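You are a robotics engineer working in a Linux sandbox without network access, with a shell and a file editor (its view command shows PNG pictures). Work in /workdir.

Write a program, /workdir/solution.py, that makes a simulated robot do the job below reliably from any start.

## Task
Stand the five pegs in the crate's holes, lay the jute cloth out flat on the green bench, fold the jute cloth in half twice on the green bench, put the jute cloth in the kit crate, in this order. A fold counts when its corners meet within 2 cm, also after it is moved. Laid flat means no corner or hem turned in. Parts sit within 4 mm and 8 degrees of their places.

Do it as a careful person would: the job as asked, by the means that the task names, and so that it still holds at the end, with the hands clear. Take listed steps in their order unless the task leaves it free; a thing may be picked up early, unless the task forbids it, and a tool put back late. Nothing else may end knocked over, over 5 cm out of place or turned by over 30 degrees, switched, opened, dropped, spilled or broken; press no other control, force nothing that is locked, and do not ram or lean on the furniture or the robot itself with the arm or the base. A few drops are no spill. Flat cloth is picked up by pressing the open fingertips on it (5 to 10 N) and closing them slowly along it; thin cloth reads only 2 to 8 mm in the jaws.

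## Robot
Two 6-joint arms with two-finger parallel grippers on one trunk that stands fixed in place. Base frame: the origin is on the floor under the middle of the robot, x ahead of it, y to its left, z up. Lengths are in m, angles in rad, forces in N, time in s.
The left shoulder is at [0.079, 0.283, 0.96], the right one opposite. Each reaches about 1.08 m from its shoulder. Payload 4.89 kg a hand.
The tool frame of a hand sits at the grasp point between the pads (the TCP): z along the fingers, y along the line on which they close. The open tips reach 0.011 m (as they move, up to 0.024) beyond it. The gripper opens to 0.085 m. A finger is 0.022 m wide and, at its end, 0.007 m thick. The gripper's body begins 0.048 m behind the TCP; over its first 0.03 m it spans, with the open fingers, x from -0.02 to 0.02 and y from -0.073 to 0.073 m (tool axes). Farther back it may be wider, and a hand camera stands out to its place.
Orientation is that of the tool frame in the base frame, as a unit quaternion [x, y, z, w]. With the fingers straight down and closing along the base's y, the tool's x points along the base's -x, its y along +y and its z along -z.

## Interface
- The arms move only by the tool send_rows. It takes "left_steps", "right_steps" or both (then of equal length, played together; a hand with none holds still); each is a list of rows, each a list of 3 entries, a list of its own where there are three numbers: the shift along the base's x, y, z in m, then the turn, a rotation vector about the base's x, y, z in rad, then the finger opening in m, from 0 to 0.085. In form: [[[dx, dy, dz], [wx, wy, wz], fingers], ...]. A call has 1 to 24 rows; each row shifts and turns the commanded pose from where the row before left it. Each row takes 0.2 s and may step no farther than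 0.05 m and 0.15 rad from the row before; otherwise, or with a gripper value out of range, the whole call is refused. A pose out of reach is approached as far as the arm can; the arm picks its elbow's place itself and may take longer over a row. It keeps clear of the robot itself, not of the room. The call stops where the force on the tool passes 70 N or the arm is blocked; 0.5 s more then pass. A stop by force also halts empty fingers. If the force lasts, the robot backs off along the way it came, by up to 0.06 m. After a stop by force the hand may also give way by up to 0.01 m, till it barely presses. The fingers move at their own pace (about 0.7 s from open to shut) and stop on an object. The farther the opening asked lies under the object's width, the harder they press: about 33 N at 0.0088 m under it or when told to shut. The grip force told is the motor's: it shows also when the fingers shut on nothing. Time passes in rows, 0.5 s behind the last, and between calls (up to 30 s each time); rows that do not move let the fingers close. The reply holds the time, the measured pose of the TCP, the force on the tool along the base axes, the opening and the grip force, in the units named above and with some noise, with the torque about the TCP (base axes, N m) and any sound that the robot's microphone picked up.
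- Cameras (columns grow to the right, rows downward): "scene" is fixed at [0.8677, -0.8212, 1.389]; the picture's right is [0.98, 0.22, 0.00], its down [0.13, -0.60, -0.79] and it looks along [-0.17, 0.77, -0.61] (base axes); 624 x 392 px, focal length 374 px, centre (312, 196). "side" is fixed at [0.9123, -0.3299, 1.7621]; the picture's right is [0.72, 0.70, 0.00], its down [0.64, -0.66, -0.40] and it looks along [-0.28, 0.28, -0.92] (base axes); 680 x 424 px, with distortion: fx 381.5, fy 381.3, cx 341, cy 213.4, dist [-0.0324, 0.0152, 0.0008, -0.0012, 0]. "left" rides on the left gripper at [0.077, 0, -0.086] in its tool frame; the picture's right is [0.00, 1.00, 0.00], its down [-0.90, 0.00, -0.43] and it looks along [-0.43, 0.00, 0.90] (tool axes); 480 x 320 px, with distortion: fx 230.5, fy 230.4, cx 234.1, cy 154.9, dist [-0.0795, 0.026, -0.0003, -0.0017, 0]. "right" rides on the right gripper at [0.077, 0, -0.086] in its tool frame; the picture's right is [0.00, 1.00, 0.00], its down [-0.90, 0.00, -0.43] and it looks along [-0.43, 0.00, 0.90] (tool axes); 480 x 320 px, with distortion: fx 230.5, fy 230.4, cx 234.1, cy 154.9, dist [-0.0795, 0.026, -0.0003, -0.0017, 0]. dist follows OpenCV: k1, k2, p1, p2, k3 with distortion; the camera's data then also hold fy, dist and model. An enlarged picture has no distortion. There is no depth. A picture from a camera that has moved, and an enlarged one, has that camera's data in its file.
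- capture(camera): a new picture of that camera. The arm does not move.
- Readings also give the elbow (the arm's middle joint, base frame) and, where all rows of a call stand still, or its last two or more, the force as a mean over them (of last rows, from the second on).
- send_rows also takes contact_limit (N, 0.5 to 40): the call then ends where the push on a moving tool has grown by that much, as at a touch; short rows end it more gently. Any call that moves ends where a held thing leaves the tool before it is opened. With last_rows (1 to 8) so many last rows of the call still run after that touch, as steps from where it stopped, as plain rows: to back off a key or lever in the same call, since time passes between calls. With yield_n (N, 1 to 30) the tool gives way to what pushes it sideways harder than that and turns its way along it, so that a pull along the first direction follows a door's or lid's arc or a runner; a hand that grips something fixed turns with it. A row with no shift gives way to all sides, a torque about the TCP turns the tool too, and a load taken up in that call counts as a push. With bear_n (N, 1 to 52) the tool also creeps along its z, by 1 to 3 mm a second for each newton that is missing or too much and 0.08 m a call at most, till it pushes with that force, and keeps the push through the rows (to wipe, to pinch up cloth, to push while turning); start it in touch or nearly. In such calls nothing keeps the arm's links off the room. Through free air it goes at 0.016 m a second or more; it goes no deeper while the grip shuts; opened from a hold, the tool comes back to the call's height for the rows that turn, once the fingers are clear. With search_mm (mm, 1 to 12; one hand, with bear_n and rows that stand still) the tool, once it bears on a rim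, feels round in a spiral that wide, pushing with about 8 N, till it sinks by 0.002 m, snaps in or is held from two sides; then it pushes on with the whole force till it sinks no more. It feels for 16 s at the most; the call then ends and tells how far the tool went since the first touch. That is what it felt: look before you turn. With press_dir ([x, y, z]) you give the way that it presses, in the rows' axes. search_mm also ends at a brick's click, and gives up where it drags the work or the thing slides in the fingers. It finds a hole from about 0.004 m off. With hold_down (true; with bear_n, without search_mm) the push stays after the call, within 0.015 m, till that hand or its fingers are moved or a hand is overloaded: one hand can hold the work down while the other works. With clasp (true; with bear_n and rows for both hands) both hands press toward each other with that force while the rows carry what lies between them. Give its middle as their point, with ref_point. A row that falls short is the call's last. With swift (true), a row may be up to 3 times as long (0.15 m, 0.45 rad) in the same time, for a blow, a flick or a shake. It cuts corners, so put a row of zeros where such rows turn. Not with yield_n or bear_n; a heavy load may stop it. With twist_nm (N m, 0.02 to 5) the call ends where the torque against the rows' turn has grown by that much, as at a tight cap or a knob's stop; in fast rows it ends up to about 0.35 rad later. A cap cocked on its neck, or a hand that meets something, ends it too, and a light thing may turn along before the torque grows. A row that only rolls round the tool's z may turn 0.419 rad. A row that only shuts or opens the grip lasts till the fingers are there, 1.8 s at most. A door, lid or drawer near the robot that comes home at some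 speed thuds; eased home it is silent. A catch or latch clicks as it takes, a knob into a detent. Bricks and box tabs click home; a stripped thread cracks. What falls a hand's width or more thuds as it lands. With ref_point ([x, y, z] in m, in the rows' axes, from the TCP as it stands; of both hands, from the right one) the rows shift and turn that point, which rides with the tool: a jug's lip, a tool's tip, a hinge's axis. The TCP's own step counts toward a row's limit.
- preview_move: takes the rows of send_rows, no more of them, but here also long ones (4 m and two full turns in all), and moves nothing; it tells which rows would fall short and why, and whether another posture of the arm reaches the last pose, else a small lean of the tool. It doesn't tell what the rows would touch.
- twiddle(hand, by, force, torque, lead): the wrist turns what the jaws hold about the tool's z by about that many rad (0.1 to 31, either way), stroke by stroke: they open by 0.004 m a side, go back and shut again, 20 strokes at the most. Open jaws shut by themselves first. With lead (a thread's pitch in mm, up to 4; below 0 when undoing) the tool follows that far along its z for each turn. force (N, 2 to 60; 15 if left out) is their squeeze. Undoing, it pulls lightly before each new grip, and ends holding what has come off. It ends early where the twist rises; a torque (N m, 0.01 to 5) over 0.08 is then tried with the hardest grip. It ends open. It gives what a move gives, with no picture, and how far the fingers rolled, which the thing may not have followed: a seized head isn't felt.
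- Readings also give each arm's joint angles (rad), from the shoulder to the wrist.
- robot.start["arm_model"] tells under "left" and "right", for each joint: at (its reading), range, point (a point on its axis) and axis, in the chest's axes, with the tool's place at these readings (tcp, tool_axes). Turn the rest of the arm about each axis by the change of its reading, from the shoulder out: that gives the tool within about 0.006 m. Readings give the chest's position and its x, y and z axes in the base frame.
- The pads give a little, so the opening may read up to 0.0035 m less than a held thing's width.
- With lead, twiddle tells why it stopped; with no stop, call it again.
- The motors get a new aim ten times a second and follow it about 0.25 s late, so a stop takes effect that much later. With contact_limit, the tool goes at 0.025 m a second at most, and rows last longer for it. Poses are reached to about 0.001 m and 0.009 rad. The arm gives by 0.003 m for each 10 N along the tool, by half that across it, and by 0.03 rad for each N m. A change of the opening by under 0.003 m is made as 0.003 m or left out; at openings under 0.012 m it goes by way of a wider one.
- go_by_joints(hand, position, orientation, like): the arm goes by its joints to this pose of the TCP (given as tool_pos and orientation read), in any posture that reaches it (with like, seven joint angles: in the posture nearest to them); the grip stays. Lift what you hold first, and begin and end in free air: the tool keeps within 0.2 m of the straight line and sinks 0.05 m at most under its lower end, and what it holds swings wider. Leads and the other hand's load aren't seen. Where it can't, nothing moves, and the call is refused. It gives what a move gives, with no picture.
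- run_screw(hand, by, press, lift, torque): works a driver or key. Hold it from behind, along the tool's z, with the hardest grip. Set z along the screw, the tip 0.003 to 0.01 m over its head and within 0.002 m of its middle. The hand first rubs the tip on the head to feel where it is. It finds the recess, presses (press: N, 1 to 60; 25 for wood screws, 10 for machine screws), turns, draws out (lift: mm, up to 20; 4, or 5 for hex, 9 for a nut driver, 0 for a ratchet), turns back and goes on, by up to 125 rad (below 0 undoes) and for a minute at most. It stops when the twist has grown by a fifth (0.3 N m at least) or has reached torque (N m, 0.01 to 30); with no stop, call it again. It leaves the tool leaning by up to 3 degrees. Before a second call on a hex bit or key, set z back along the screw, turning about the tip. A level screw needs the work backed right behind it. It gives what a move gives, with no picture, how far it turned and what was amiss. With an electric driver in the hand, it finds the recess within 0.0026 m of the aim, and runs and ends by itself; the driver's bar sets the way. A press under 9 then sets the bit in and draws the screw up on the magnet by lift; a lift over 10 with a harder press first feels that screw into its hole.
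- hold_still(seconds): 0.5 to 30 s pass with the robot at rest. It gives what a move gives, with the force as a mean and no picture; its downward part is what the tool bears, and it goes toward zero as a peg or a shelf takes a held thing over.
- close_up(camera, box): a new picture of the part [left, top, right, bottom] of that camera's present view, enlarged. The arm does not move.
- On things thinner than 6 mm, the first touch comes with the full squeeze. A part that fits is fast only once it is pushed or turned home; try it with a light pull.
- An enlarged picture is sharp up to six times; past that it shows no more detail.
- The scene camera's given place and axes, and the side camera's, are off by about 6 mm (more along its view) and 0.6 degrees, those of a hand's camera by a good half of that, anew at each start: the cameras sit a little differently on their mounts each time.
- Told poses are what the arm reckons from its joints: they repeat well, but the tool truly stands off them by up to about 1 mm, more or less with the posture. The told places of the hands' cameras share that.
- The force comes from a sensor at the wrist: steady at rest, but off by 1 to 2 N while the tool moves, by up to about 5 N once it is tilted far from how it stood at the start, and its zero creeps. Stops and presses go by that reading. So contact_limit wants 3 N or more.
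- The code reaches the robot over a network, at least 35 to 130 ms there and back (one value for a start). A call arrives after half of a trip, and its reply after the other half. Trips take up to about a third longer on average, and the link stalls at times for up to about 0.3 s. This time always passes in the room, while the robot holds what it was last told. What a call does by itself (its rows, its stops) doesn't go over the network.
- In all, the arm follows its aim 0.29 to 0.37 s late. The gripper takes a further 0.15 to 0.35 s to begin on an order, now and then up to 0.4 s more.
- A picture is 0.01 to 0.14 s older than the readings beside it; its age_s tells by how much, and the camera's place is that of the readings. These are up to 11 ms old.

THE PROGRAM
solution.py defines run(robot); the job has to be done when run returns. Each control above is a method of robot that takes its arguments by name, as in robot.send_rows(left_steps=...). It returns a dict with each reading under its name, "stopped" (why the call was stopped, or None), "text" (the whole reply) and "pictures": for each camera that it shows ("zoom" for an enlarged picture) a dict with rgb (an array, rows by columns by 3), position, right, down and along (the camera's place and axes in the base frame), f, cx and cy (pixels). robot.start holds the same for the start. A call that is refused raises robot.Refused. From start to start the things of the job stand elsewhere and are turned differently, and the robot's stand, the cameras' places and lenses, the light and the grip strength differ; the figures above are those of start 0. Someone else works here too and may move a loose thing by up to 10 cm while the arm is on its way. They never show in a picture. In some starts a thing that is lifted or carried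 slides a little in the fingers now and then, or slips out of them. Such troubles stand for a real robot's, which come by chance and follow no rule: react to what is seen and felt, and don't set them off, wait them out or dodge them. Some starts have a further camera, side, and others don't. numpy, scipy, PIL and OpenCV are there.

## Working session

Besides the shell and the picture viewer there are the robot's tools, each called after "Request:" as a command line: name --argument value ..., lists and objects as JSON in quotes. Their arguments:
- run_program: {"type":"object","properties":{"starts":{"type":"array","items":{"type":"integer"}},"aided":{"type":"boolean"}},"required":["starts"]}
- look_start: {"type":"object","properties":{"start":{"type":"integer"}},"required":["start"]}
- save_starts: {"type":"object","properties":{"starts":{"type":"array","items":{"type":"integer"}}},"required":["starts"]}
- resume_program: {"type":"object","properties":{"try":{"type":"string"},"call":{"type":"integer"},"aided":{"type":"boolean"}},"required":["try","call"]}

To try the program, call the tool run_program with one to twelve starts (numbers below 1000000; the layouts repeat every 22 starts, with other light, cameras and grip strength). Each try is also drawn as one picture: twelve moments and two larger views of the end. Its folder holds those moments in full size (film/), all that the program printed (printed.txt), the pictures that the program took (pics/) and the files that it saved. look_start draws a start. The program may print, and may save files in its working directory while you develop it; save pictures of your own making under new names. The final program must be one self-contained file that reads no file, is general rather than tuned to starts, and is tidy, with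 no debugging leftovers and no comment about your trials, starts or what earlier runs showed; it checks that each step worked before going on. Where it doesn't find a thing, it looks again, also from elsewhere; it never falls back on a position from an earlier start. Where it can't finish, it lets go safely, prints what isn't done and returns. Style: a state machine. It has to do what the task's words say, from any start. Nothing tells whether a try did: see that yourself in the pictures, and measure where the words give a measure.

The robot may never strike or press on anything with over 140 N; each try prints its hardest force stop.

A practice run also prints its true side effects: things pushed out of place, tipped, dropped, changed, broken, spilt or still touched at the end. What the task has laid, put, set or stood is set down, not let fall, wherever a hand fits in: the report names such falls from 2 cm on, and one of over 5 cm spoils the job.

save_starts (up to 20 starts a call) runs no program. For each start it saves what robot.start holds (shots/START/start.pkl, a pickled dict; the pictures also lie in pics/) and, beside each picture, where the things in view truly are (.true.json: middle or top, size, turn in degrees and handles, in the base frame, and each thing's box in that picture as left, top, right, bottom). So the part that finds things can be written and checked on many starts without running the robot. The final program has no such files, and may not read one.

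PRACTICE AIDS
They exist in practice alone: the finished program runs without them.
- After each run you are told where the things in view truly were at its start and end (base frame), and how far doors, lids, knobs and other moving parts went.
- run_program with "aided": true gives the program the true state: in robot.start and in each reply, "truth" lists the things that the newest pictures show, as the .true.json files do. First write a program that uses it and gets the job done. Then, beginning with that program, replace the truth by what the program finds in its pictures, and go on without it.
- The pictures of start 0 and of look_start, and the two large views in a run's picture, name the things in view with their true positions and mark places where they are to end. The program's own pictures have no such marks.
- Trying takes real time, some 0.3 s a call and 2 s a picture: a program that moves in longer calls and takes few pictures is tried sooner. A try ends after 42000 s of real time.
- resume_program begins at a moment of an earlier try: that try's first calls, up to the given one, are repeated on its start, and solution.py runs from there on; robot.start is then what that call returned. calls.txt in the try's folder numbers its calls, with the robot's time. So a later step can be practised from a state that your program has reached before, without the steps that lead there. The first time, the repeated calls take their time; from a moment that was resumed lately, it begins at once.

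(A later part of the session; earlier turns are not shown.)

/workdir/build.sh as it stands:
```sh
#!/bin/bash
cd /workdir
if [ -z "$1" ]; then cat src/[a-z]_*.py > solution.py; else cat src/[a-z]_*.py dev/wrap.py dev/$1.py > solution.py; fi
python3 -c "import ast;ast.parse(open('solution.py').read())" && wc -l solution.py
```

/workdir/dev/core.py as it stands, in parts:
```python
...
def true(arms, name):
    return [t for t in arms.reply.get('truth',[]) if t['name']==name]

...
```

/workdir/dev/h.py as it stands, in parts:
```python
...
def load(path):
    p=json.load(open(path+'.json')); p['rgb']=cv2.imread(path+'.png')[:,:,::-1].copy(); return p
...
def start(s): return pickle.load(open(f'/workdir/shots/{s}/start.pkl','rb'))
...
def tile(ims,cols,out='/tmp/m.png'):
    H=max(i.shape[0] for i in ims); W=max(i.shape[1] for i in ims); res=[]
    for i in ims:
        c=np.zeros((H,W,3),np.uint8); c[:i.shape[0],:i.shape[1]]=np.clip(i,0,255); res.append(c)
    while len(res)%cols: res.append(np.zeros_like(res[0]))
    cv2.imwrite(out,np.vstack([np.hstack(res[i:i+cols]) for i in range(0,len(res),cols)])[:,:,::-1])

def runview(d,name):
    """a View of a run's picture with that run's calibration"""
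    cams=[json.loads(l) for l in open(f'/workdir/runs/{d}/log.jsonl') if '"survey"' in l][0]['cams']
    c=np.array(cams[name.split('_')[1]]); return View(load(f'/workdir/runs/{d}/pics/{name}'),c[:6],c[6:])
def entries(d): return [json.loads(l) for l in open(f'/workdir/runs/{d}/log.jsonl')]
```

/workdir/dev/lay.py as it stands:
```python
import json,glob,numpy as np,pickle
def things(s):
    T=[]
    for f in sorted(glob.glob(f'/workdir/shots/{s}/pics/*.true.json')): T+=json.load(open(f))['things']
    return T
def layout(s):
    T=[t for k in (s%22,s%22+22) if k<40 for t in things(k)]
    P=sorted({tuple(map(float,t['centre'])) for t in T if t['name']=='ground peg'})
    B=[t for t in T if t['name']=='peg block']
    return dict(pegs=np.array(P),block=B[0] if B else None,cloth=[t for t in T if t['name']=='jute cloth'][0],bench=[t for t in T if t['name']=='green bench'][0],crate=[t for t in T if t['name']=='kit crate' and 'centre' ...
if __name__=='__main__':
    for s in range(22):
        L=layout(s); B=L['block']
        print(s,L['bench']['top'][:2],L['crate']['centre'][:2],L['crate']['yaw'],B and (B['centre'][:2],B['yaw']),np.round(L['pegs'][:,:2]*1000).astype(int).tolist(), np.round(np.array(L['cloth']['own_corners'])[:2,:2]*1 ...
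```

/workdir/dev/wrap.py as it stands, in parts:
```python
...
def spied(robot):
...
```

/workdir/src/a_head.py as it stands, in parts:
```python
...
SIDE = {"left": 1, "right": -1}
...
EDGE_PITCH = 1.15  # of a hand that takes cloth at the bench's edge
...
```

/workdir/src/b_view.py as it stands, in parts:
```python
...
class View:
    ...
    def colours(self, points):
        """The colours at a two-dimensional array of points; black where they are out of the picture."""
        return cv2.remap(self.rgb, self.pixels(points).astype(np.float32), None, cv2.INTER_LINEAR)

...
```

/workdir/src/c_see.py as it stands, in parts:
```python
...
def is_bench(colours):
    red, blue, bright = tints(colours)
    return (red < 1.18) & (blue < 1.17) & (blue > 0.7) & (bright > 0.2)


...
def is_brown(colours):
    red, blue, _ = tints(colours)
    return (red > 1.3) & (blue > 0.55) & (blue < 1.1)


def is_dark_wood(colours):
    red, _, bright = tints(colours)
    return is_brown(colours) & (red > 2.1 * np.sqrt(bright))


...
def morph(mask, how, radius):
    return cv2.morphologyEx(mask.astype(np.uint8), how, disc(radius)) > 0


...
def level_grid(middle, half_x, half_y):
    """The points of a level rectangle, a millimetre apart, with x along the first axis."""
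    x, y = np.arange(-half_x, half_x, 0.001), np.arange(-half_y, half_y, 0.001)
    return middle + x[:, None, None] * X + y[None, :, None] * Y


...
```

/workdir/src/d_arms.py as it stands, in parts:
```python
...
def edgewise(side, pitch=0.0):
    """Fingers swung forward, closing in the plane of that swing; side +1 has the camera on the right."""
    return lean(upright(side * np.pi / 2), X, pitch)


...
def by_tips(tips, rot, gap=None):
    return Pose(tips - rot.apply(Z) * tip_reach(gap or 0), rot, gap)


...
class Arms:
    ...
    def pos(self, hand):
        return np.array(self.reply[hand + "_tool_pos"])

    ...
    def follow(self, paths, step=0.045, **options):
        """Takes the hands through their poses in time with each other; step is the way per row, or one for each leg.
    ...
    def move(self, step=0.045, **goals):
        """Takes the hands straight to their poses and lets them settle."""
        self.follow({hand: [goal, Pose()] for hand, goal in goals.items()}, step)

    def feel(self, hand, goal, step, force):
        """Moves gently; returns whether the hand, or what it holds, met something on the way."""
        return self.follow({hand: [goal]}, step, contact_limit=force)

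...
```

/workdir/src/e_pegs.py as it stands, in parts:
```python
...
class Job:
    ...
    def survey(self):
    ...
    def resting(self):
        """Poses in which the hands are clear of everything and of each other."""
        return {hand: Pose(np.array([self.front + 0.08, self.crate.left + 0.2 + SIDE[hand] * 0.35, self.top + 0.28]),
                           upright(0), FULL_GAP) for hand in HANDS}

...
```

```bash
cd /workdir; for s in 45 43; do python3 dev/lg.py 021_start$s | awk '/see_cloth/{f=1} f' | cut -c1-260; done; sed -n 1,200p dev/cl4.py
```

```text
 229.2 n156 see_cloth gaps [85.3 85.3] crate [ 870. -470.] -90.0 near [ 652.7   11.   739.6 -328.9] far [ 952.5   28.9  948.5 -275.1] lane -0.17656689846059068 area 76315
            C [[655, 8, 741], [742, -325, 742], [747, -220, 742], [814, -41, 744]] open 0.56
 229.2 n156 judge_cloth gaps [85.3 85.3] crate [ 870. -470.] -90.0 sizes [300.4 215.7 350.8 304. ] -> spread
 241.5 n162 see_cloth gaps [85.3 85.3] crate [ 870. -470.] -90.0 near [ 623.6    3.   616.  -348.1] far [ 802.5    5.4  837.5 -341.6] lane -0.17656689846059068 area 67945
            C [[620, 1, 735], [616, -347, 735], [652, -242, 742], [765, -85, 743]] open 0.57
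 252.2 n168 see_cloth gaps [85.3 85.3] crate [ 870. -470.] -90.0 near [ 619.6    1.8  615.1 -351.3] far [ 802.5    3.4  835.5 -341.6] lane -0.17656689846059068 area 67408
            C [[614, -1, 729], [615, -349, 733], [649, -244, 742], [761, -87, 743]] open 0.57
 259.6 n170 take_overhang gaps [1.7 2. ] crate [ 870. -470.] -90.0
            C [[612, -1, 752], [614, -349, 752], [649, -244, 742], [761, -87, 743]] open 0.57
 272.6 n175 spread gaps [29.6 29.6] crate [ 870. -471.] -90.0
            C [[1013, 1, 743], [1013, -351, 754], [628, -357, 687], [627, -4, 688]] open 0.88
 275.9 n178 see_cloth gaps [84.7 85.3] crate [ 870. -471.] -90.0 near [ 627.4    4.4  626.6 -363.6] far [1019.5    4.4 1018.5 -341.6] lane -0.17656689846059068 area 120109
            C [[1013, 1, 743], [1013, -351, 754], [628, -357, 687], [627, -4, 688]] open 0.88
 275.9 n178 judge_cloth gaps [84.7 85.3] crate [ 870. -471.] -90.0 sizes [392.1 392.6 368.  346. ] -> spread
 286.8 n184 see_cloth gaps [85.3 85.3] crate [ 870. -471.] -90.0 near [ 628.6    0.6  626.2 -355.5] far [1006.5    7.4 1003.5 -341.6] lane -0.17656689846059068 area 102820
            C [[1000, 4, 743], [999, -351, 748], [626, -353, 674], [626, -1, 675]] open 0.85
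 297.7 n190 see_cloth gaps [85.3 85.3] crate [ 870. -471.] -90.0 near [ 627.7    0.6  626.3 -353.5] far [ 990.5   12.4  985.5 -341.6] lane -0.17656689846059068 area 105515
            C [[985, 9, 743], [987, -348, 741], [627, -352, 661], [628, -1, 659]] open 0.82
 308.6 n196 see_cloth gaps [84.7 85.3] crate [ 870. -471.] -90.0 near [ 628.6   -0.5  627.4 -352.5] far [ 974.5   13.4  971.5 -341.6] lane -0.17656689846059068 area 101782
            C [[969, 11, 743], [973, -346, 741], [631, -351, 647], [628, -1, 643]] open 0.78
 308.6 n196 spread gaps [84.7 85.3] SETBACK the cloth does not slide over the bench's edge crate [ 870. -471.] -90.0
            C [[969, 11, 743], [973, -346, 741], [631, -351, 647], [628, -1, 643]] open 0.78
 236.1 n156 see_cloth gaps [85.2 85.2] crate [ 819. -270.] -90.0 near [668.3 279.8 709.4 -65.7] far [963.2 267.9 931.2 -40.1] lane 0.07742458075997387 area 78895
            C [[669, 278, 741], [710, -63, 742], [730, 39, 742], [821, 203, 743]] open 0.55
 236.1 n156 judge_cloth gaps [85.2 85.2] crate [ 819. -270.] -90.0 sizes [295.1 223.2 347.9 309.7] -> spread
 249.2 n162 see_cloth gaps [85.2 85.2] crate [ 819. -270.] -90.0 near [573.3 255.8 567.1 -94.3] far [817.2 255.4 788.2 -95.6] lane 0.07742458075997387 area 79618
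            C [[571, 253, 735], [566, -92, 735], [603, 10, 742], [717, 160, 743]] open 0.57
 260.3 n168 see_cloth gaps [85.2 84.7] crate [ 819. -270.] -90.0 near [568.2 253.5 566.1 -96.5] far [817.2 254.4 787.2 -95.6] lane 0.07742458075997387 area 79217
            C [[566, 251, 731], [564, -95, 733], [600, 8, 742], [713, 159, 743]] open 0.57
 267.4 n170 odd ['stopped in row 2 (left hand): the force on the tool passed its limit at 100 N (the readings are from after the stop); the commanded pose is now the me']
 267.4 n170 take_overhang gaps [71.5 37.9] SETBACK stopped in row 2 (left hand): the force on the tool passed its limit at 100 N (the readings are from after the stop); the commanded pose is now the measured one crate [ 819. -270.] -90.0
            C [[567, 252, 732], [566, -94, 755], [600, 8, 742], [713, 159, 743]] open 0.57
 267.4 n170 spread gaps [71.5 37.9] SETBACK stopped in row 2 (left hand): the force on the tool passed its limit at 100 N (the readings are from after the stop); the commanded pose is now the measured one crate [ 819. -270.] -90.0
            C [[567, 252, 732], [566, -94, 755], [600, 8, 742], [713, 159, 743]] open 0.57
def level(sg,pitch=np.pi/2):
    return lean(upright(sg*np.pi/2),X,pitch)
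SG={'left':1,'right':-1}
def slide(arms,moves,force=6,gap=0.0,high=0.007):
    """moves: hand -> (from, to, rot)"""
    arms.follow({h:[by_tips(at(a,BZ+0.06),R,gap),Pose(at(a,BZ+high+reach_of(gap)),R)] for h,(a,b,R) in moves.items()},step=[0.045,0.025])
    arms.follow({h:[Pose()]*6+[Pose(arms.pos(h)+at(b-a,0)),Pose()] for h,(a,b,R) in moves.items()},step=0.015,bear_n=force)
    arms.follow({h:[Pose(arms.pos(h)+0.03*Z)] for h in moves},step=0.02)

def reach_of(gap): return np.interp(gap,[0.02,0.04,0.06,0.085],[0.024,0.022,0.0185,0.011])
def face(arms,xb,ys,var,sg=SG):
    p=var['pitch']; R={h:level(sg[h],p) for h in ys}; a=np.array([np.sin(p),0,-np.cos(p)]); c=np.array([-np.cos(p),0,-np.sin(p)])
    def low(h,x,z,g): return Pose(np.array([xb+x,ys[h],BZ+z])-a*reach_of(g)-c*g/2,R[h],g)
    arms.follow({h:[low(h,-0.045,0.03,0.06),low(h,-0.045,-0.036,0.06),low(h,-0.004,-0.036,0.06),low(h,-0.006,-0.003,0.06)] for h in ys},step=[0.045,0.025,0.015,0.015])
    G=[0.06,0.048,0.036,0.024,0.013,0.0,0.0]
    arms.follow({h:[Pose(low(h,-0.006,-0.003,g0).pos,None,g) for g0,g in zip(G,G[1:])] for h in ys})

def take_near(arms,dv,xb,yc,var,tag):
    C=dv.corners(); near=sorted(range(4),key=lambda k:C[k][0]) if tag!='0' else [0,1,2,3]
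    a,b=sorted(near[:2],key=lambda k:-C[k][1]); fa,fb=sorted(near[2:],key=lambda k:-C[k][1])
    e=unit(at(C[a]-C[b],0)); n=np.cross(e,Z); yaw=heading(n); w=np.linalg.norm(C[a]-C[b])-0.04
    ov=var['ov']
    slide(arms,{'left':(C[a]-e*0.02+n*(ov+0.012),np.array([xb+0.012,yc+w/2,0]),upright(np.pi/2)),'right':(C[b]+e*0.02+n*(ov+0.012),np.array([xb+0.012,yc-w/2,0]),upright(-np.pi/2))}); dv.note('slid'+tag)
    C=dv.corners()
    face(arms,xb,{'left':C[a][1]-0.013,'right':C[b][1]+0.013},var); dv.note('face'+tag)
    dv.snap('a_face'+tag,'right',box=[150,110,330,230])
    return np.linalg.norm(arms.pos('left')-arms.pos('right'))+0.001,fa,fb

def flat4(arms,dv,xb,yc,var):
    w,_,_=take_near(arms,dv,xb,yc,var,'0'); p=var['pitch']; far=xb+0.015+0.435-0.035
    pair(arms,yc,w,[(xb,BZ+0.05,p-0.1,None),(xb+0.08,BZ+0.25,0.5,None),(xb+0.1,BZ+0.45,0,None),(xb-0.05,BZ+0.45,0,None),(xb-0.05,BZ+0.37,0,None),(xb+0.05,BZ+0.33,0,None)]); dv.note('hang')
    pair(arms,yc,w,[(far-0.08,BZ+0.08,0.3,None),(far,BZ+var['h'],0.5,None)],step=[0.045,0.025]); dv.note('laid')
    pair(arms,yc,w,[(far,BZ+var['h'],0.5,0.03),(far+0.03,BZ+0.06,0.5,None),(far-0.1,BZ+0.2,0.3,None),(xb+0.05,BZ+0.2,0,0.037)],step=[0.02,0.02,0.045,0.045]); dv.note('flat')

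def fold14(arms,dv,xb,yc,var):
    w,fa,fb=take_near(arms,dv,xb,yc,var,'1'); x0=xb+0.045; p=var['pitch']
    pair(arms,yc,w,[(xb,BZ+0.05,p-0.1,None),(xb+0.12,BZ+0.3,0.4,None),(xb+0.12,BZ+0.45,0.1,None),(xb-0.05,BZ+0.45,0,None),(xb-0.05,BZ+0.37,0,None),(xb+0.05,BZ+0.33,0,None),(x0+0.255,BZ+0.22,0.3,None),(x0+0.225,BZ+0.15,0.2,None)],step=[0.025]+[0.045]*5+[0.035,0.03]); dv.note('half1')
    C=dv.corners(); T=edge_spots(C[fa],C[fb],0.013); P={}
    for h,(p,n,yaw) in T.items():
        R=upright(yaw); p=p+n*var['ov']
        P[h]=[by_tips(at(p+n*0.08,BZ+0.10),lean(R,n,0.3)),by_tips(at(p+n*0.02,BZ+0.04),lean(R,n,0.6)),by_tips(at(p,BZ+0.018),lean(R,n,0.8))]
    arms.follow(P,step=[0.03,0.03,0.02]); dv.note('over1')
    arms.follow({h:[Pose(gap=0.015),Pose(arms.pos(h)-0.035*X+0.01*Z),Pose(arms.pos(h)+0.1*Z-0.05*X)] for h in HANDS},step=[0.02,0.02,0.045]); dv.note('folded')

def fold24(arms,dv,xb,var):
    C=dv.corners(); Lc,Rc=side_of(C,1),side_of(C,-1); ov=var['ov']; A,B=Lc.mean(0),Rc.mean(0); kr=np.argsort(C[:,1])[:2]
    slide(arms,{'left':(A-Y*0.02+X*(ov+0.012),np.array([xb+0.012,A[1]-0.02,0]),upright(np.pi/2)),'right':(B+Y*0.02+X*(ov+0.012),np.array([xb+0.012,B[1]+0.02,0]),upright(-np.pi/2))}); dv.note('slid2')
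    arms.move(right=Pose(np.array([0.7,-0.25,0.9]),upright(0)))
    C=dv.corners(); A=side_of(C,1).mean(0); Q=np.array(dv.cloth()['corners']); Fq=Q[np.argmax(Q[:,0]+Q[:,1])]
    face(arms,xb,{'left':A[1]-0.013},var); dv.note('face2')
    dv.snap('a_face2','left',box=[150,110,330,230])
    RF=lean(upright(0),X,0.0); F=at(Fq-0.016*X,BZ)
    arms.move(right=Pose(at(F,BZ+0.13),RF))
    pinch3(arms,{'right':(F,-Y,lean(RF,-Y,0.05),0.035,0.004)}); dv.note('pinched2')
    B=dv.corners()[kr].mean(0); N0=arms.tips('left'); F0=arms.tips('right'); R0=arms.rot('left')
    N1=np.array([N0[0]+var['nx'],B[1]+0.011,BZ+0.014]); F1=np.array([F0[0]+0.004,B[1]+0.033,BZ+var['h2']])
    P={'left':[],'right':[]}
    for s,z,roll in ((0.02,0.035,0.1),(0.25,0.115,0.3),(0.5,0.14,0.5),(0.75,0.105,0.7),(0.93,0.045,0.9),(1,None,1)):
        n=N0+(N1-N0)*s; f=F0+(F1-F0)*s
        if z: n[2]=BZ+z+0.015*np.sin(np.pi*s); f[2]=BZ+z
        P['left'].append(by_tips(n,R0*Rotation.from_rotvec(Z*np.pi*roll))); P['right'].append(by_tips(f,RF))
    arms.follow(P,step=0.03); dv.note('over2')
    dv.snap('b_over2','left')
    arms.follow({'left':[Pose(gap=0.015),Pose(arms.pos('left')-0.04*X+0.012*Z),Pose(arms.pos('left')-0.05*X+0.08*Z)],'right':[Pose(gap=0.045),Pose(arms.pos('right')-0.02*Y+0.04*Z),Pose(arms.pos('right')+0.13*Z)]},step=[0.02,0.02,0.045]); dv.note('folded2')
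    arms.follow({'left':[Pose(np.array([0.5,0.1,0.85]),level(0,1.0)),Pose(np.array([0.6,0.35,1.0]),upright(0))]})
    arms.move(right=Pose(np.array([0.69,B[1]+0.08,0.97]),upright(0),0.085))
    dv.snap('c_fold2','right',box=[100,50,380,236])

def transfer4(arms,dv,xb,crate,var):
    C=dv.corners(); B=C.mean(0); ym=B[1]+var['py']; ov=var['ov3']
    slide(arms,{'right':(np.array([xb+0.12,ym,0]),np.array([xb+0.12+0.04,ym,0]),upright(0))},gap=0.085,force=var['F'],high=0.01); dv.note('on')
    B=dv.corners().mean(0)
    slide(arms,{'right':(np.array([B[0]+var['px'],ym,0]),np.array([xb-ov+var['px'],ym,0]),upright(0))},gap=0.085,force=var['F'],high=0.01); dv.note('off')
    B=dv.corners().mean(0); gy=0.018; gx=ov-0.005
    face(arms,xb,{'right':B[1]+gy},var,{'right':1}); dv.note('face3')
    G=at(arms.tips('right'),BZ); R0=arms.rot('right'); back=np.array([0.215-gx,0.175-gy,0]); u=unit(back); ln=np.linalg.norm(back)
    end=crate+np.array([-0.1075+gx+0.005,-0.0875+gy,0]); V=level(1,0)
    def R(f):
        if var['mode']=='nat': return Rotation.from_rotvec(np.cross(Z,u)*1.35*f)*R0
        return level(1,1.15-0.9*f)
    arms.follow({'right':[by_tips(G+0.04*Z,R(0.1)),by_tips(G+0.1*u+0.18*Z,R(0.7)),by_tips(G+0.17*u+(ln+0.03)*Z,R(1)),by_tips(G+0.2*u+(ln+0.07)*Z,R(1)),by_tips(end+u*(ln+0.012)+(ln+0.06)*Z,R(1))]},step=[0.02,0.035,0.035,0.035,0.03]); dv.note('hang3')
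    dv.snap('d_hang','scene',end+u*ln+0.15*Z,0.4)
    arms.follow({'right':[by_tips(end+u*(ln+0.012)+(ln+0.015)*Z,R(1)),by_tips(end+u*(ln-0.03)+(ln-0.025)*Z,R(1)),by_tips(end+u*0.09+0.11*Z,R(1)),by_tips(end+u*0.02+0.045*Z,V),by_tips(end+0.005*u+var['h3']*Z,V)]},step=[0.02,0.02,0.03,0.02,0.02]); dv.note('in')
    arms.follow({'right':[Pose(gap=0.035),Pose(arms.pos('right')+0.05*Z-0.008*X),Pose(np.array([0.79,-0.37,1.0]),upright(0),0.085)]},step=[0.02,0.02,0.045]); dv.note('done')
    dv.snap('e_done','right',box=[100,50,380,236])
```

```bash
cd /workdir; cat dev/kin.py; cat dev/reach.py | head -50; grep -h "out of reach" runs/015_start*/log.jsonl | cut -c1-250 | head; python3 -c "
import pickle;S=pickle.load(open('shots/0/start.pkl','rb'));print(S['arm_model']['right'])"
```

```text
import numpy as np, pickle
from scipy.spatial.transform import Rotation as Rot
class Arm:
    def __init__(s, start, hand):
        m=start['arm_model'][hand]; idx=[0,1,3,4,5,6]
        s.at=np.array(m['at'])[idx]; s.rng=np.array(m['range'])[idx]
        c=np.array(start['chest position'])
        s.pt=np.array(m['point'])[idx]+c; s.ax=np.array(m['axis'])[idx]; s.ax/=np.linalg.norm(s.ax,axis=1)[:,None]
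        s.tcp=np.array(m['tcp'])+c; s.R=Rot.from_matrix(np.array(m['tool_axes']).T).as_matrix()
    def fk(s,q):
        R=np.eye(3); t=np.zeros(3); P=[];A=[]
        for i in range(6):
            P.append(R@s.pt[i]+t); A.append(R@s.ax[i])
            r=Rot.from_rotvec(s.ax[i]*(q[i]-s.at[i])).as_matrix()
            t=R@(s.pt[i]-r@s.pt[i])+t; R=R@r
        return R@s.tcp+t,R@s.R,np.array(P),np.array(A)
    def ik(s,p,R,q=None):
        q=s.at.copy() if q is None else q.copy(); R=R.as_matrix()
        for it in range(100):
            x,M,P,A=s.fk(q)
            e=np.r_[p-x,0.3*Rot.from_matrix(R@M.T).as_rotvec()]
            if np.linalg.norm(e)<1e-5: break
            J=np.vstack([np.cross(A,x-P).T,0.3*A.T])
            dq=J.T@np.linalg.solve(J@J.T+1e-4*np.eye(6),e)
            dq*=min(1,0.25/np.abs(dq).max())
            q=np.clip(q+dq,s.rng[:,0],s.rng[:,1])
        return q,np.linalg.norm(e)
import sys; sys.path.insert(0,'dev')
from kin import *; from base import tool
d=pickle.load(open('shots/0/start.pkl','rb')); A=Arm(d,'right')
for z in (0.765,0.85,1.0,1.2):
  for pitch in (0.4,0,-0.3,-0.6,-0.8,-1.2,-1.57):
    row=[]
    for y in (-0.55,-0.37,-0.2,0,0.15,0.3):
        q=None; best=0
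        for x in np.arange(0.5,1.25,0.01):
            q,e=A.ik(np.array([x,y,z]),tool(0,pitch),q)
            if e<1e-3 and q[2]>0.25: best=x
            elif best: break
        row.append(round(best,2))
    print(z,pitch,*row)
{"t": 118.0, "odd": ["right hand out of reach, approached as far as the arm can: row 23 (row 23: joint 3 at its end (1 is at the shoulder); short by 0.011 m and 0.0 rad)"]}
{"t": 122.3, "odd": ["right hand out of reach, approached as far as the arm can: row 23 (row 23: joint 3 at its end (1 is at the shoulder); short by 0.019 m and 0.0 rad)"]}
{'at': [0.28868, 0.17139, 0.0, 1.72089, 1.89281, 1.57062, 0.28885], 'range': [[-2.96706, 2.96706], [-1.65806, 1.95477], [0.0, 0.0], [0.03491, 2.86234], [-1.15192, 4.76475], [-2.96706, 2.96706], [-3.05433, 3.05433]], 'point': [[0.06, -0.42, 0.0], [0.0207, -0.2877, 0.0], [0.0207, -0.2877, 0.0], [0.1275, -0.3927, 0.4188], [0.484, -0.2868, 0.2949], [0.4478, -0.165, 0.2949], [0.5437, -0.1365, 0.195]], 'axis': [[0.0, 0.0, 1.0], [-0.2847, 0.9586, 0.0], [0.0, 0.0, 0.0], [-0.2847, 0.9586, 0.0], [0.2847, -0.9586, 0.0], [-0.9586, -0.2847, -0.0006], [0.0005, 0.0004, -1.0]], 'slides': [False, False, False, False, False, False, False], 'tcp': [0.5438, -0.1364, 0.0529], 'tool_axes': [[-1.0, 0.0001, -0.0005], [0.0001, 1.0, 0.0004], [0.0005, 0.0004, -1.0]]}
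```

```bash
cd /workdir; ls runs/021_start43/film; tail -5 runs/021_start43/calls.txt; ls runs/021_start45/pics | grep png | tail -14 | tr '\n' ' '
```

```text
00_0s.png
01_18s.png
02_40s.png
03_60s.png
04_78s.png
05_96s.png
06_111s.png
07_136s.png
08_165s.png
09_194s.png
10_228s.png
11_267s.png
166 260.3 s send_rows
167 260.5 s capture
168 260.6 s capture
169 266.4 s send_rows
170 267.4 s send_rows
185_left.png 186_right.png 192_left.png 193_right.png 198_left.png 199_right.png 210_left.png 211_right.png 216_left.png 217_right.png 223_left.png 224_right.png 230_left.png 231_right.png 
```

View /workdir/runs/021_start43/film.png

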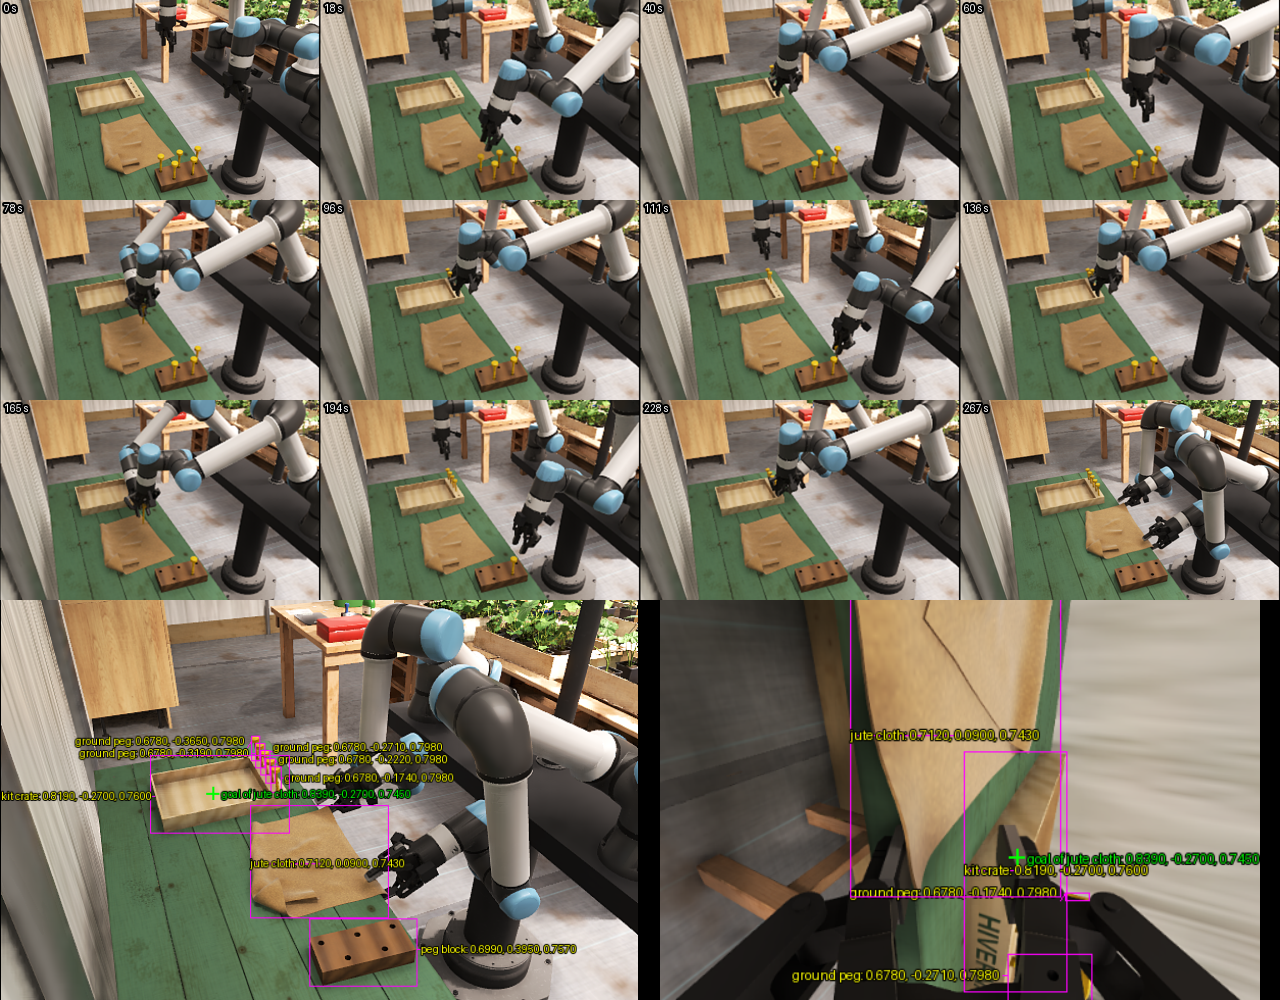

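```bash
cd /workdir; cat > dev/r_edge.py <<'E'
def run(robot):
    job,spy=spied(robot); job.survey(); A=job.arms
    print('front',job.front,'top',job.top)
    for hand,ys in (('left',(0.24,0.1)),('right',(-0.08,))):
      for y in ys:
        rot=edgewise(SIDE[hand],EDGE_PITCH)
        def jaw(x,z,gap=0.06): return by_tips(np.array([job.front+x,y,job.top+z])+gap/2*np.array([np.cos(EDGE_PITCH),0,np.sin(EDGE_PITCH)]),rot,gap)
        A.follow({hand:[jaw(-0.045,0.2),jaw(-0.045,0.03),jaw(-0.03,-0.01)]})
        out=[]
        for z in (-0.008,-0.02,-0.028,-0.034):
            A.move(**{hand:jaw(-0.02,z)})
            hit=A.feel(hand,jaw(0.008,z),0.002,3)
            out.append((z,hit,round(1000*(A.pos(hand)[0]-jaw(0,z).pos[0]),1),round(1000*(A.pos(hand)[2]-jaw(0,z).pos[2]),1)))
            A.move(**{hand:jaw(-0.02,z)})
        print(hand,y,out)
        A.follow({hand:[jaw(-0.045,0.03),jaw(-0.045,0.2)]})
      A.move(**job.resting())
E
./build.sh r_edge
```

```text
1136 solution.py
```

Request:
run_program --starts '[43,2]' --aided true

```text
start 43: the program ran to its end; ended at 101 s after 60 calls; force stops 0; side effects: none; picture: runs/022_start43/film.png
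truly, at the start (base frame, m): ground peg middle [0.624, 0.374, 0.798], turned -95.0 degrees; ground peg middle [0.663, 0.419, 0.798], turned -95.0 degrees; ground peg middle [0.695, 0.368, 0.798], turned -95.0 degrees; ground peg middle [0.735, 0.413, 0.798], turned -95.0 degrees; ground peg middle [0.767, 0.362, 0.798], turned -95.0 degrees; jute cloth middle [0.831, 0.135, 0.744], its own corners [[0.669, 0.278, 0.741], [0.71, -0.063, 0.742], [0.73, 0.039, 0.742], [0.821, 0.203, 0.743]], 55% lying open; green bench top [0.86, 0.09, 0.74], turned -90.0 degrees; kit crate top [0.839, -0.27, 0.745], turned -90.0 degrees; peg block middle [0.699, 0.395, 0.757], turned -95.0 degrees; kit crate middle [0.82, -0.27, 0.76], turned -90.0 degrees
truly, at the end (base frame, m): ground peg middle [0.624, 0.374, 0.798], turned -95.0 degrees; ground peg middle [0.663, 0.419, 0.798], turned -95.0 degrees; ground peg middle [0.695, 0.368, 0.798], turned -95.0 degrees; ground peg middle [0.735, 0.413, 0.798], turned -95.0 degrees; ground peg middle [0.767, 0.362, 0.798], turned -95.0 degrees; jute cloth middle [0.831, 0.135, 0.744], its own corners [[0.669, 0.278, 0.741], [0.71, -0.063, 0.742], [0.73, 0.039, 0.742], [0.821, 0.203, 0.743]], 55% lying open; green bench top [0.86, 0.09, 0.74], turned -90.0 degrees; kit crate top [0.839, -0.27, 0.745], turned -90.0 degrees; peg block middle [0.699, 0.395, 0.757], turned -95.0 degrees; kit crate middle [0.82, -0.27, 0.76], turned -90.0 degrees
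front 0.5909200857114267 top 0.737794306747195
left 0.24 [(-0.008, True, np.float64(-5.1), np.float64(-0.3)), (-0.02, True, np.float64(-5.0), np.float64(0.1)), (-0.028, True, np.float64(1.8), np.float64(-0.7)), (-0.034, False, np.float64(8.2), np.float64(-0.7))]
left 0.1 [(-0.008, True, np.float64(-5.1), np.float64(-0.0)), (-0.02, True, np.float64(-5.4), np.float64(0.4)), (-0.028, True, np.float64(1.7), np.float64(-0.5)), (-0.034, False, np.float64(8.5), np.float64(-0.2))]
right -0.08 [(-0.008, True, np.float64(-5.7), np.float64(-0.1)), (-0.02, True, np.float64(-5.6), np.float64(0.1)), (-0.028, True, np.float64(1.1), np.float64(-1.5)), (-0.034, False, np.float64(8.7), np.float64(-0.2))]

start 2: the program ran to its end; ended at 103 s after 60 calls; force stops 0; side effects: none; picture: runs/022_start2/film.png
truly, at the start (base frame, m): ground peg middle [0.718, 0.284, 0.798], turned -72.0 degrees; ground peg middle [0.737, 0.34, 0.798], turned -72.0 degrees; ground peg middle [0.786, 0.306, 0.798], turned -72.0 degrees; ground peg middle [0.806, 0.363, 0.798], turned -72.0 degrees; ground peg middle [0.855, 0.328, 0.798], turned -72.0 degrees; jute cloth middle [0.778, -0.016, 0.744], its own corners [[0.634, 0.144, 0.741], [0.635, -0.2, 0.742], [0.666, -0.099, 0.742], [0.775, 0.054, 0.743]], 55% lying open; green bench top [0.86, -0.01, 0.74], turned -90.0 degrees; kit crate top [0.839, -0.37, 0.745], turned -90.0 degrees; peg block middle [0.779, 0.332, 0.757], turned -72.0 degrees; kit crate middle [0.82, -0.37, 0.76], turned -90.0 degrees
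truly, at the end (base frame, m): ground peg middle [0.718, 0.284, 0.798], turned -72.0 degrees; ground peg middle [0.737, 0.34, 0.798], turned -72.0 degrees; ground peg middle [0.786, 0.306, 0.798], turned -72.0 degrees; ground peg middle [0.806, 0.363, 0.798], turned -72.0 degrees; ground peg middle [0.855, 0.328, 0.798], turned -72.0 degrees; jute cloth middle [0.778, -0.016, 0.744], its own corners [[0.634, 0.144, 0.741], [0.635, -0.2, 0.742], [0.666, -0.099, 0.742], [0.775, 0.054, 0.743]], 55% lying open; green bench top [0.86, -0.01, 0.74], turned -90.0 degrees; kit crate top [0.839, -0.37, 0.745], turned -90.0 degrees; peg block middle [0.779, 0.332, 0.757], turned -72.0 degrees; kit crate middle [0.82, -0.37, 0.76], turned -90.0 degrees
front 0.5904797789116836 top 0.7394958425349041
left 0.24 [(-0.008, True, np.float64(-4.9), np.float64(0.6)), (-0.02, True, np.float64(-4.8), np.float64(-0.4)), (-0.028, True, np.float64(-0.9), np.float64(-1.4)), (-0.034, False, np.float64(8.0), np.float64(-0.7))]
left 0.1 [(-0.008, True, np.float64(-5.0), np.float64(-0.2)), (-0.02, True, np.float64(-4.5), np.float64(-0.3)), (-0.028, True, np.float64(-1.6), np.float64(-0.9)), (-0.034, False, np.float64(7.8), np.float64(0.1))]
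right -0.08 [(-0.008, True, np.float64(-4.7), np.float64(0.5)), (-0.02, True, np.float64(-4.7), np.float64(-0.0)), (-0.028, True, np.float64(-0.6), np.float64(-0.9)), (-0.034, False, np.float64(8.5), np.float64(1.4))]
```

```bash
cd /workdir; cat > /tmp/t.py <<'E'
exec(open('/workdir/dev/h.py').read())
ims=[]
for d,names,mid in (('021_start45',('185_left','186_right'),(0.89,-0.1,0.742)),('021_start45',('210_left','211_right'),(0.89,-0.17,0.742))):
    pts=level_grid(np.array(mid),0.33,0.42)
    for n in names:
        v=runview(d,n); c=v.colours(pts)
        dark = morph(morph(is_dark_wood(c), cv2.MORPH_CLOSE, 3), cv2.MORPH_OPEN, 14)
        g=np.array(entries(d)[0]['cams'][n.split('_')[1]][6:])
        im=c*g; m=np.dstack([is_dark_wood(c)*128+dark*127,is_brown(c)*120,is_bench(c)*120])
        ims+=[cv2.resize(im[::-1,::-1],None,fx=.5,fy=.5),cv2.resize(m[::-1,::-1].astype(np.uint8),None,fx=.5,fy=.5)]
tile(ims,4)
E
python3 /tmp/t.py
```

```text
(no output)
```

View /tmp/m.png

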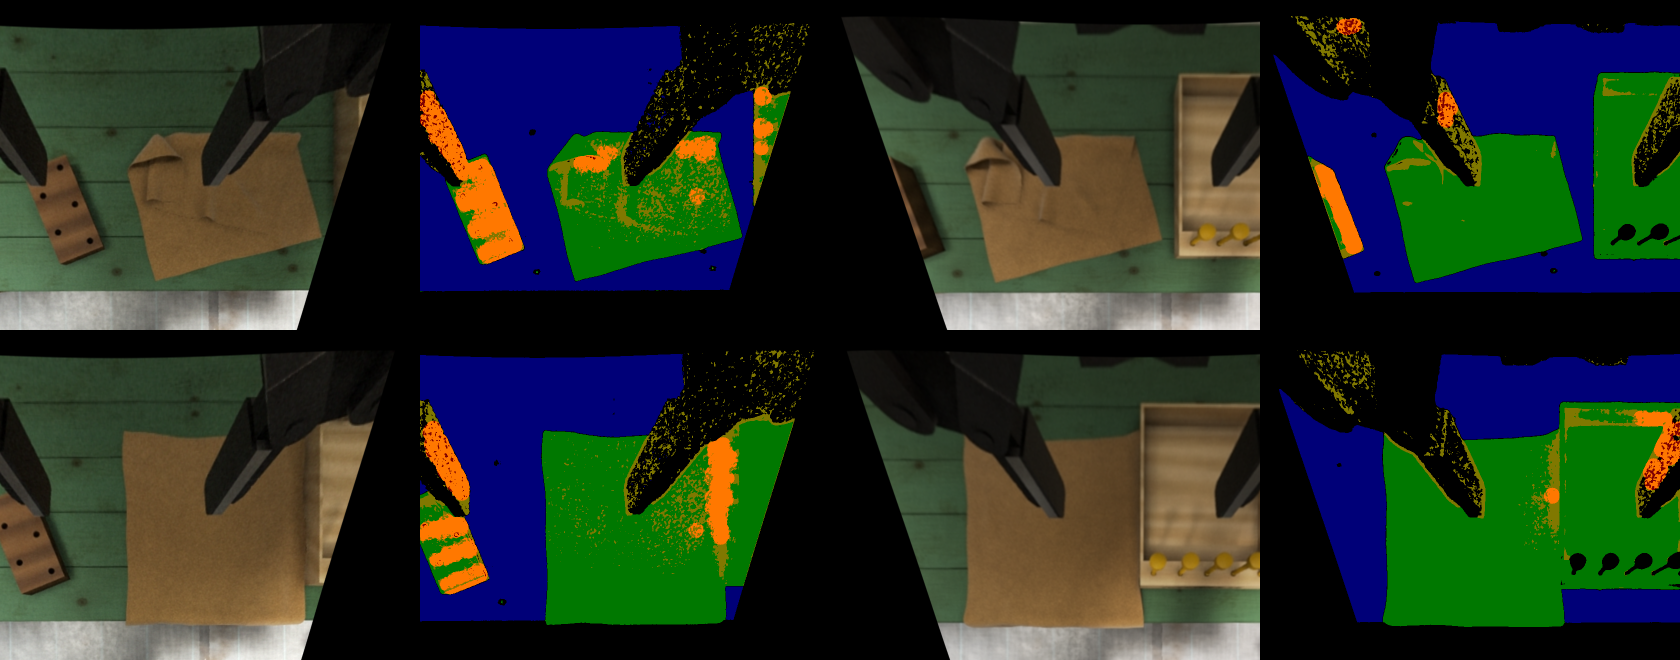

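```bash
cd /workdir; cat dev/lay.py | head -30; cat > /tmp/t.py <<'E'
exec(open('/workdir/dev/h.py').read())
for s in range(22):
    T={}
    for f in glob.glob(f'/workdir/shots/{s}/pics/*.true.json')+glob.glob(f'/workdir/shots/{s+22}/pics/*.true.json'):
        for t in json.load(open(f))['things']:
            T.setdefault(t['name'],{})[str(t.get('centre',t.get('top')))]=t
    if 'peg block' not in T or len(T.get('ground peg',{}))<5: print(s,'-'); continue
    b=list(T['peg block'].values())[0]; k=[t for t in T['kit crate'].values() if 'centre' in t][0]
    P=np.array([t['centre'] for t in T['ground peg'].values()]); a=np.radians(b['yaw']+90); R=np.array([[np.cos(a),np.sin(a)],[-np.sin(a),np.cos(a)]])
    loc=(P[:,:2]-b['centre'][:2])@R.T
    sz=b['size']; right=b['centre'][1]-abs(np.sin(a))*max(sz[:2])/2-abs(np.cos(a))*min(sz[:2])/2
    print(s,sz,'crate.left %.3f block.right %.3f room %.3f'%(k['centre'][1]+0.12,right,right-k['centre'][1]-0.12-0.355),(loc[np.argsort(loc[:,0])]*1000).round().astype(int).ravel() if s<3 else '')
E
python3 /tmp/t.py
```

```text
import json,glob,numpy as np,pickle
def things(s):
    T=[]
    for f in sorted(glob.glob(f'/workdir/shots/{s}/pics/*.true.json')): T+=json.load(open(f))['things']
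    return T
def layout(s):
    T=[t for k in (s%22,s%22+22) if k<40 for t in things(k)]
    P=sorted({tuple(map(float,t['centre'])) for t in T if t['name']=='ground peg'})
    B=[t for t in T if t['name']=='peg block']
    return dict(pegs=np.array(P),block=B[0] if B else None,cloth=[t for t in T if t['name']=='jute cloth'][0],bench=[t for t in T if t['name']=='green bench'][0],crate=[t for t in T if t['name']=='kit crate' and 'centre' in t][0])
if __name__=='__main__':
    for s in range(22):
        L=layout(s); B=L['block']
        print(s,L['bench']['top'][:2],L['crate']['centre'][:2],L['crate']['yaw'],B and (B['centre'][:2],B['yaw']),np.round(L['pegs'][:,:2]*1000).astype(int).tolist(), np.round(np.array(L['cloth']['own_corners'])[:2,:2]*1000).astype(int).tolist())
0 [0.085, 0.18, 0.035] crate.left -0.250 block.right 0.242 room 0.137 [-73 -27 -37  21  -2 -27  34  21  70 -27]
1 -
2 [0.085, 0.18, 0.035] crate.left -0.250 block.right 0.264 room 0.159 [-73 -27 -37  21  -1 -27  35  21  71 -27]
3 [0.085, 0.18, 0.035] crate.left -0.250 block.right 0.248 room 0.143 
4 [0.085, 0.18, 0.035] crate.left -0.250 block.right 0.191 room 0.086 
5 [0.085, 0.18, 0.035] crate.left -0.250 block.right 0.254 room 0.149 
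6 [0.085, 0.18, 0.035] crate.left -0.300 block.right 0.231 room 0.176 
7 [0.085, 0.18, 0.035] crate.left -0.250 block.right 0.212 room 0.107 
8 [0.085, 0.18, 0.035] crate.left -0.150 block.right 0.288 room 0.083 
9 [0.085, 0.18, 0.035] crate.left -0.200 block.right 0.255 room 0.100 
10 [0.085, 0.18, 0.035] crate.left -0.250 block.right 0.193 room 0.088 
11 [0.085, 0.18, 0.035] crate.left -0.250 block.right 0.208 room 0.103 
12 [0.085, 0.18, 0.035] crate.left -0.250 block.right 0.206 room 0.101 
13 [0.085, 0.18, 0.035] crate.left -0.250 block.right 0.256 room 0.151 
14 [0.085, 0.18, 0.035] crate.left -0.250 block.right 0.214 room 0.109 
15 [0.085, 0.18, 0.035] crate.left -0.250 block.right 0.192 room 0.087 
16 [0.085, 0.18, 0.035] crate.left -0.250 block.right 0.222 room 0.117 
17 [0.085, 0.18, 0.035] crate.left -0.200 block.right 0.281 room 0.126 
18 [0.085, 0.18, 0.035] crate.left -0.250 block.right 0.222 room 0.117 
19 [0.085, 0.18, 0.035] crate.left -0.250 block.right 0.191 room 0.086 
20 [0.085, 0.18, 0.035] crate.left -0.250 block.right 0.274 room 0.169 
21 -
```

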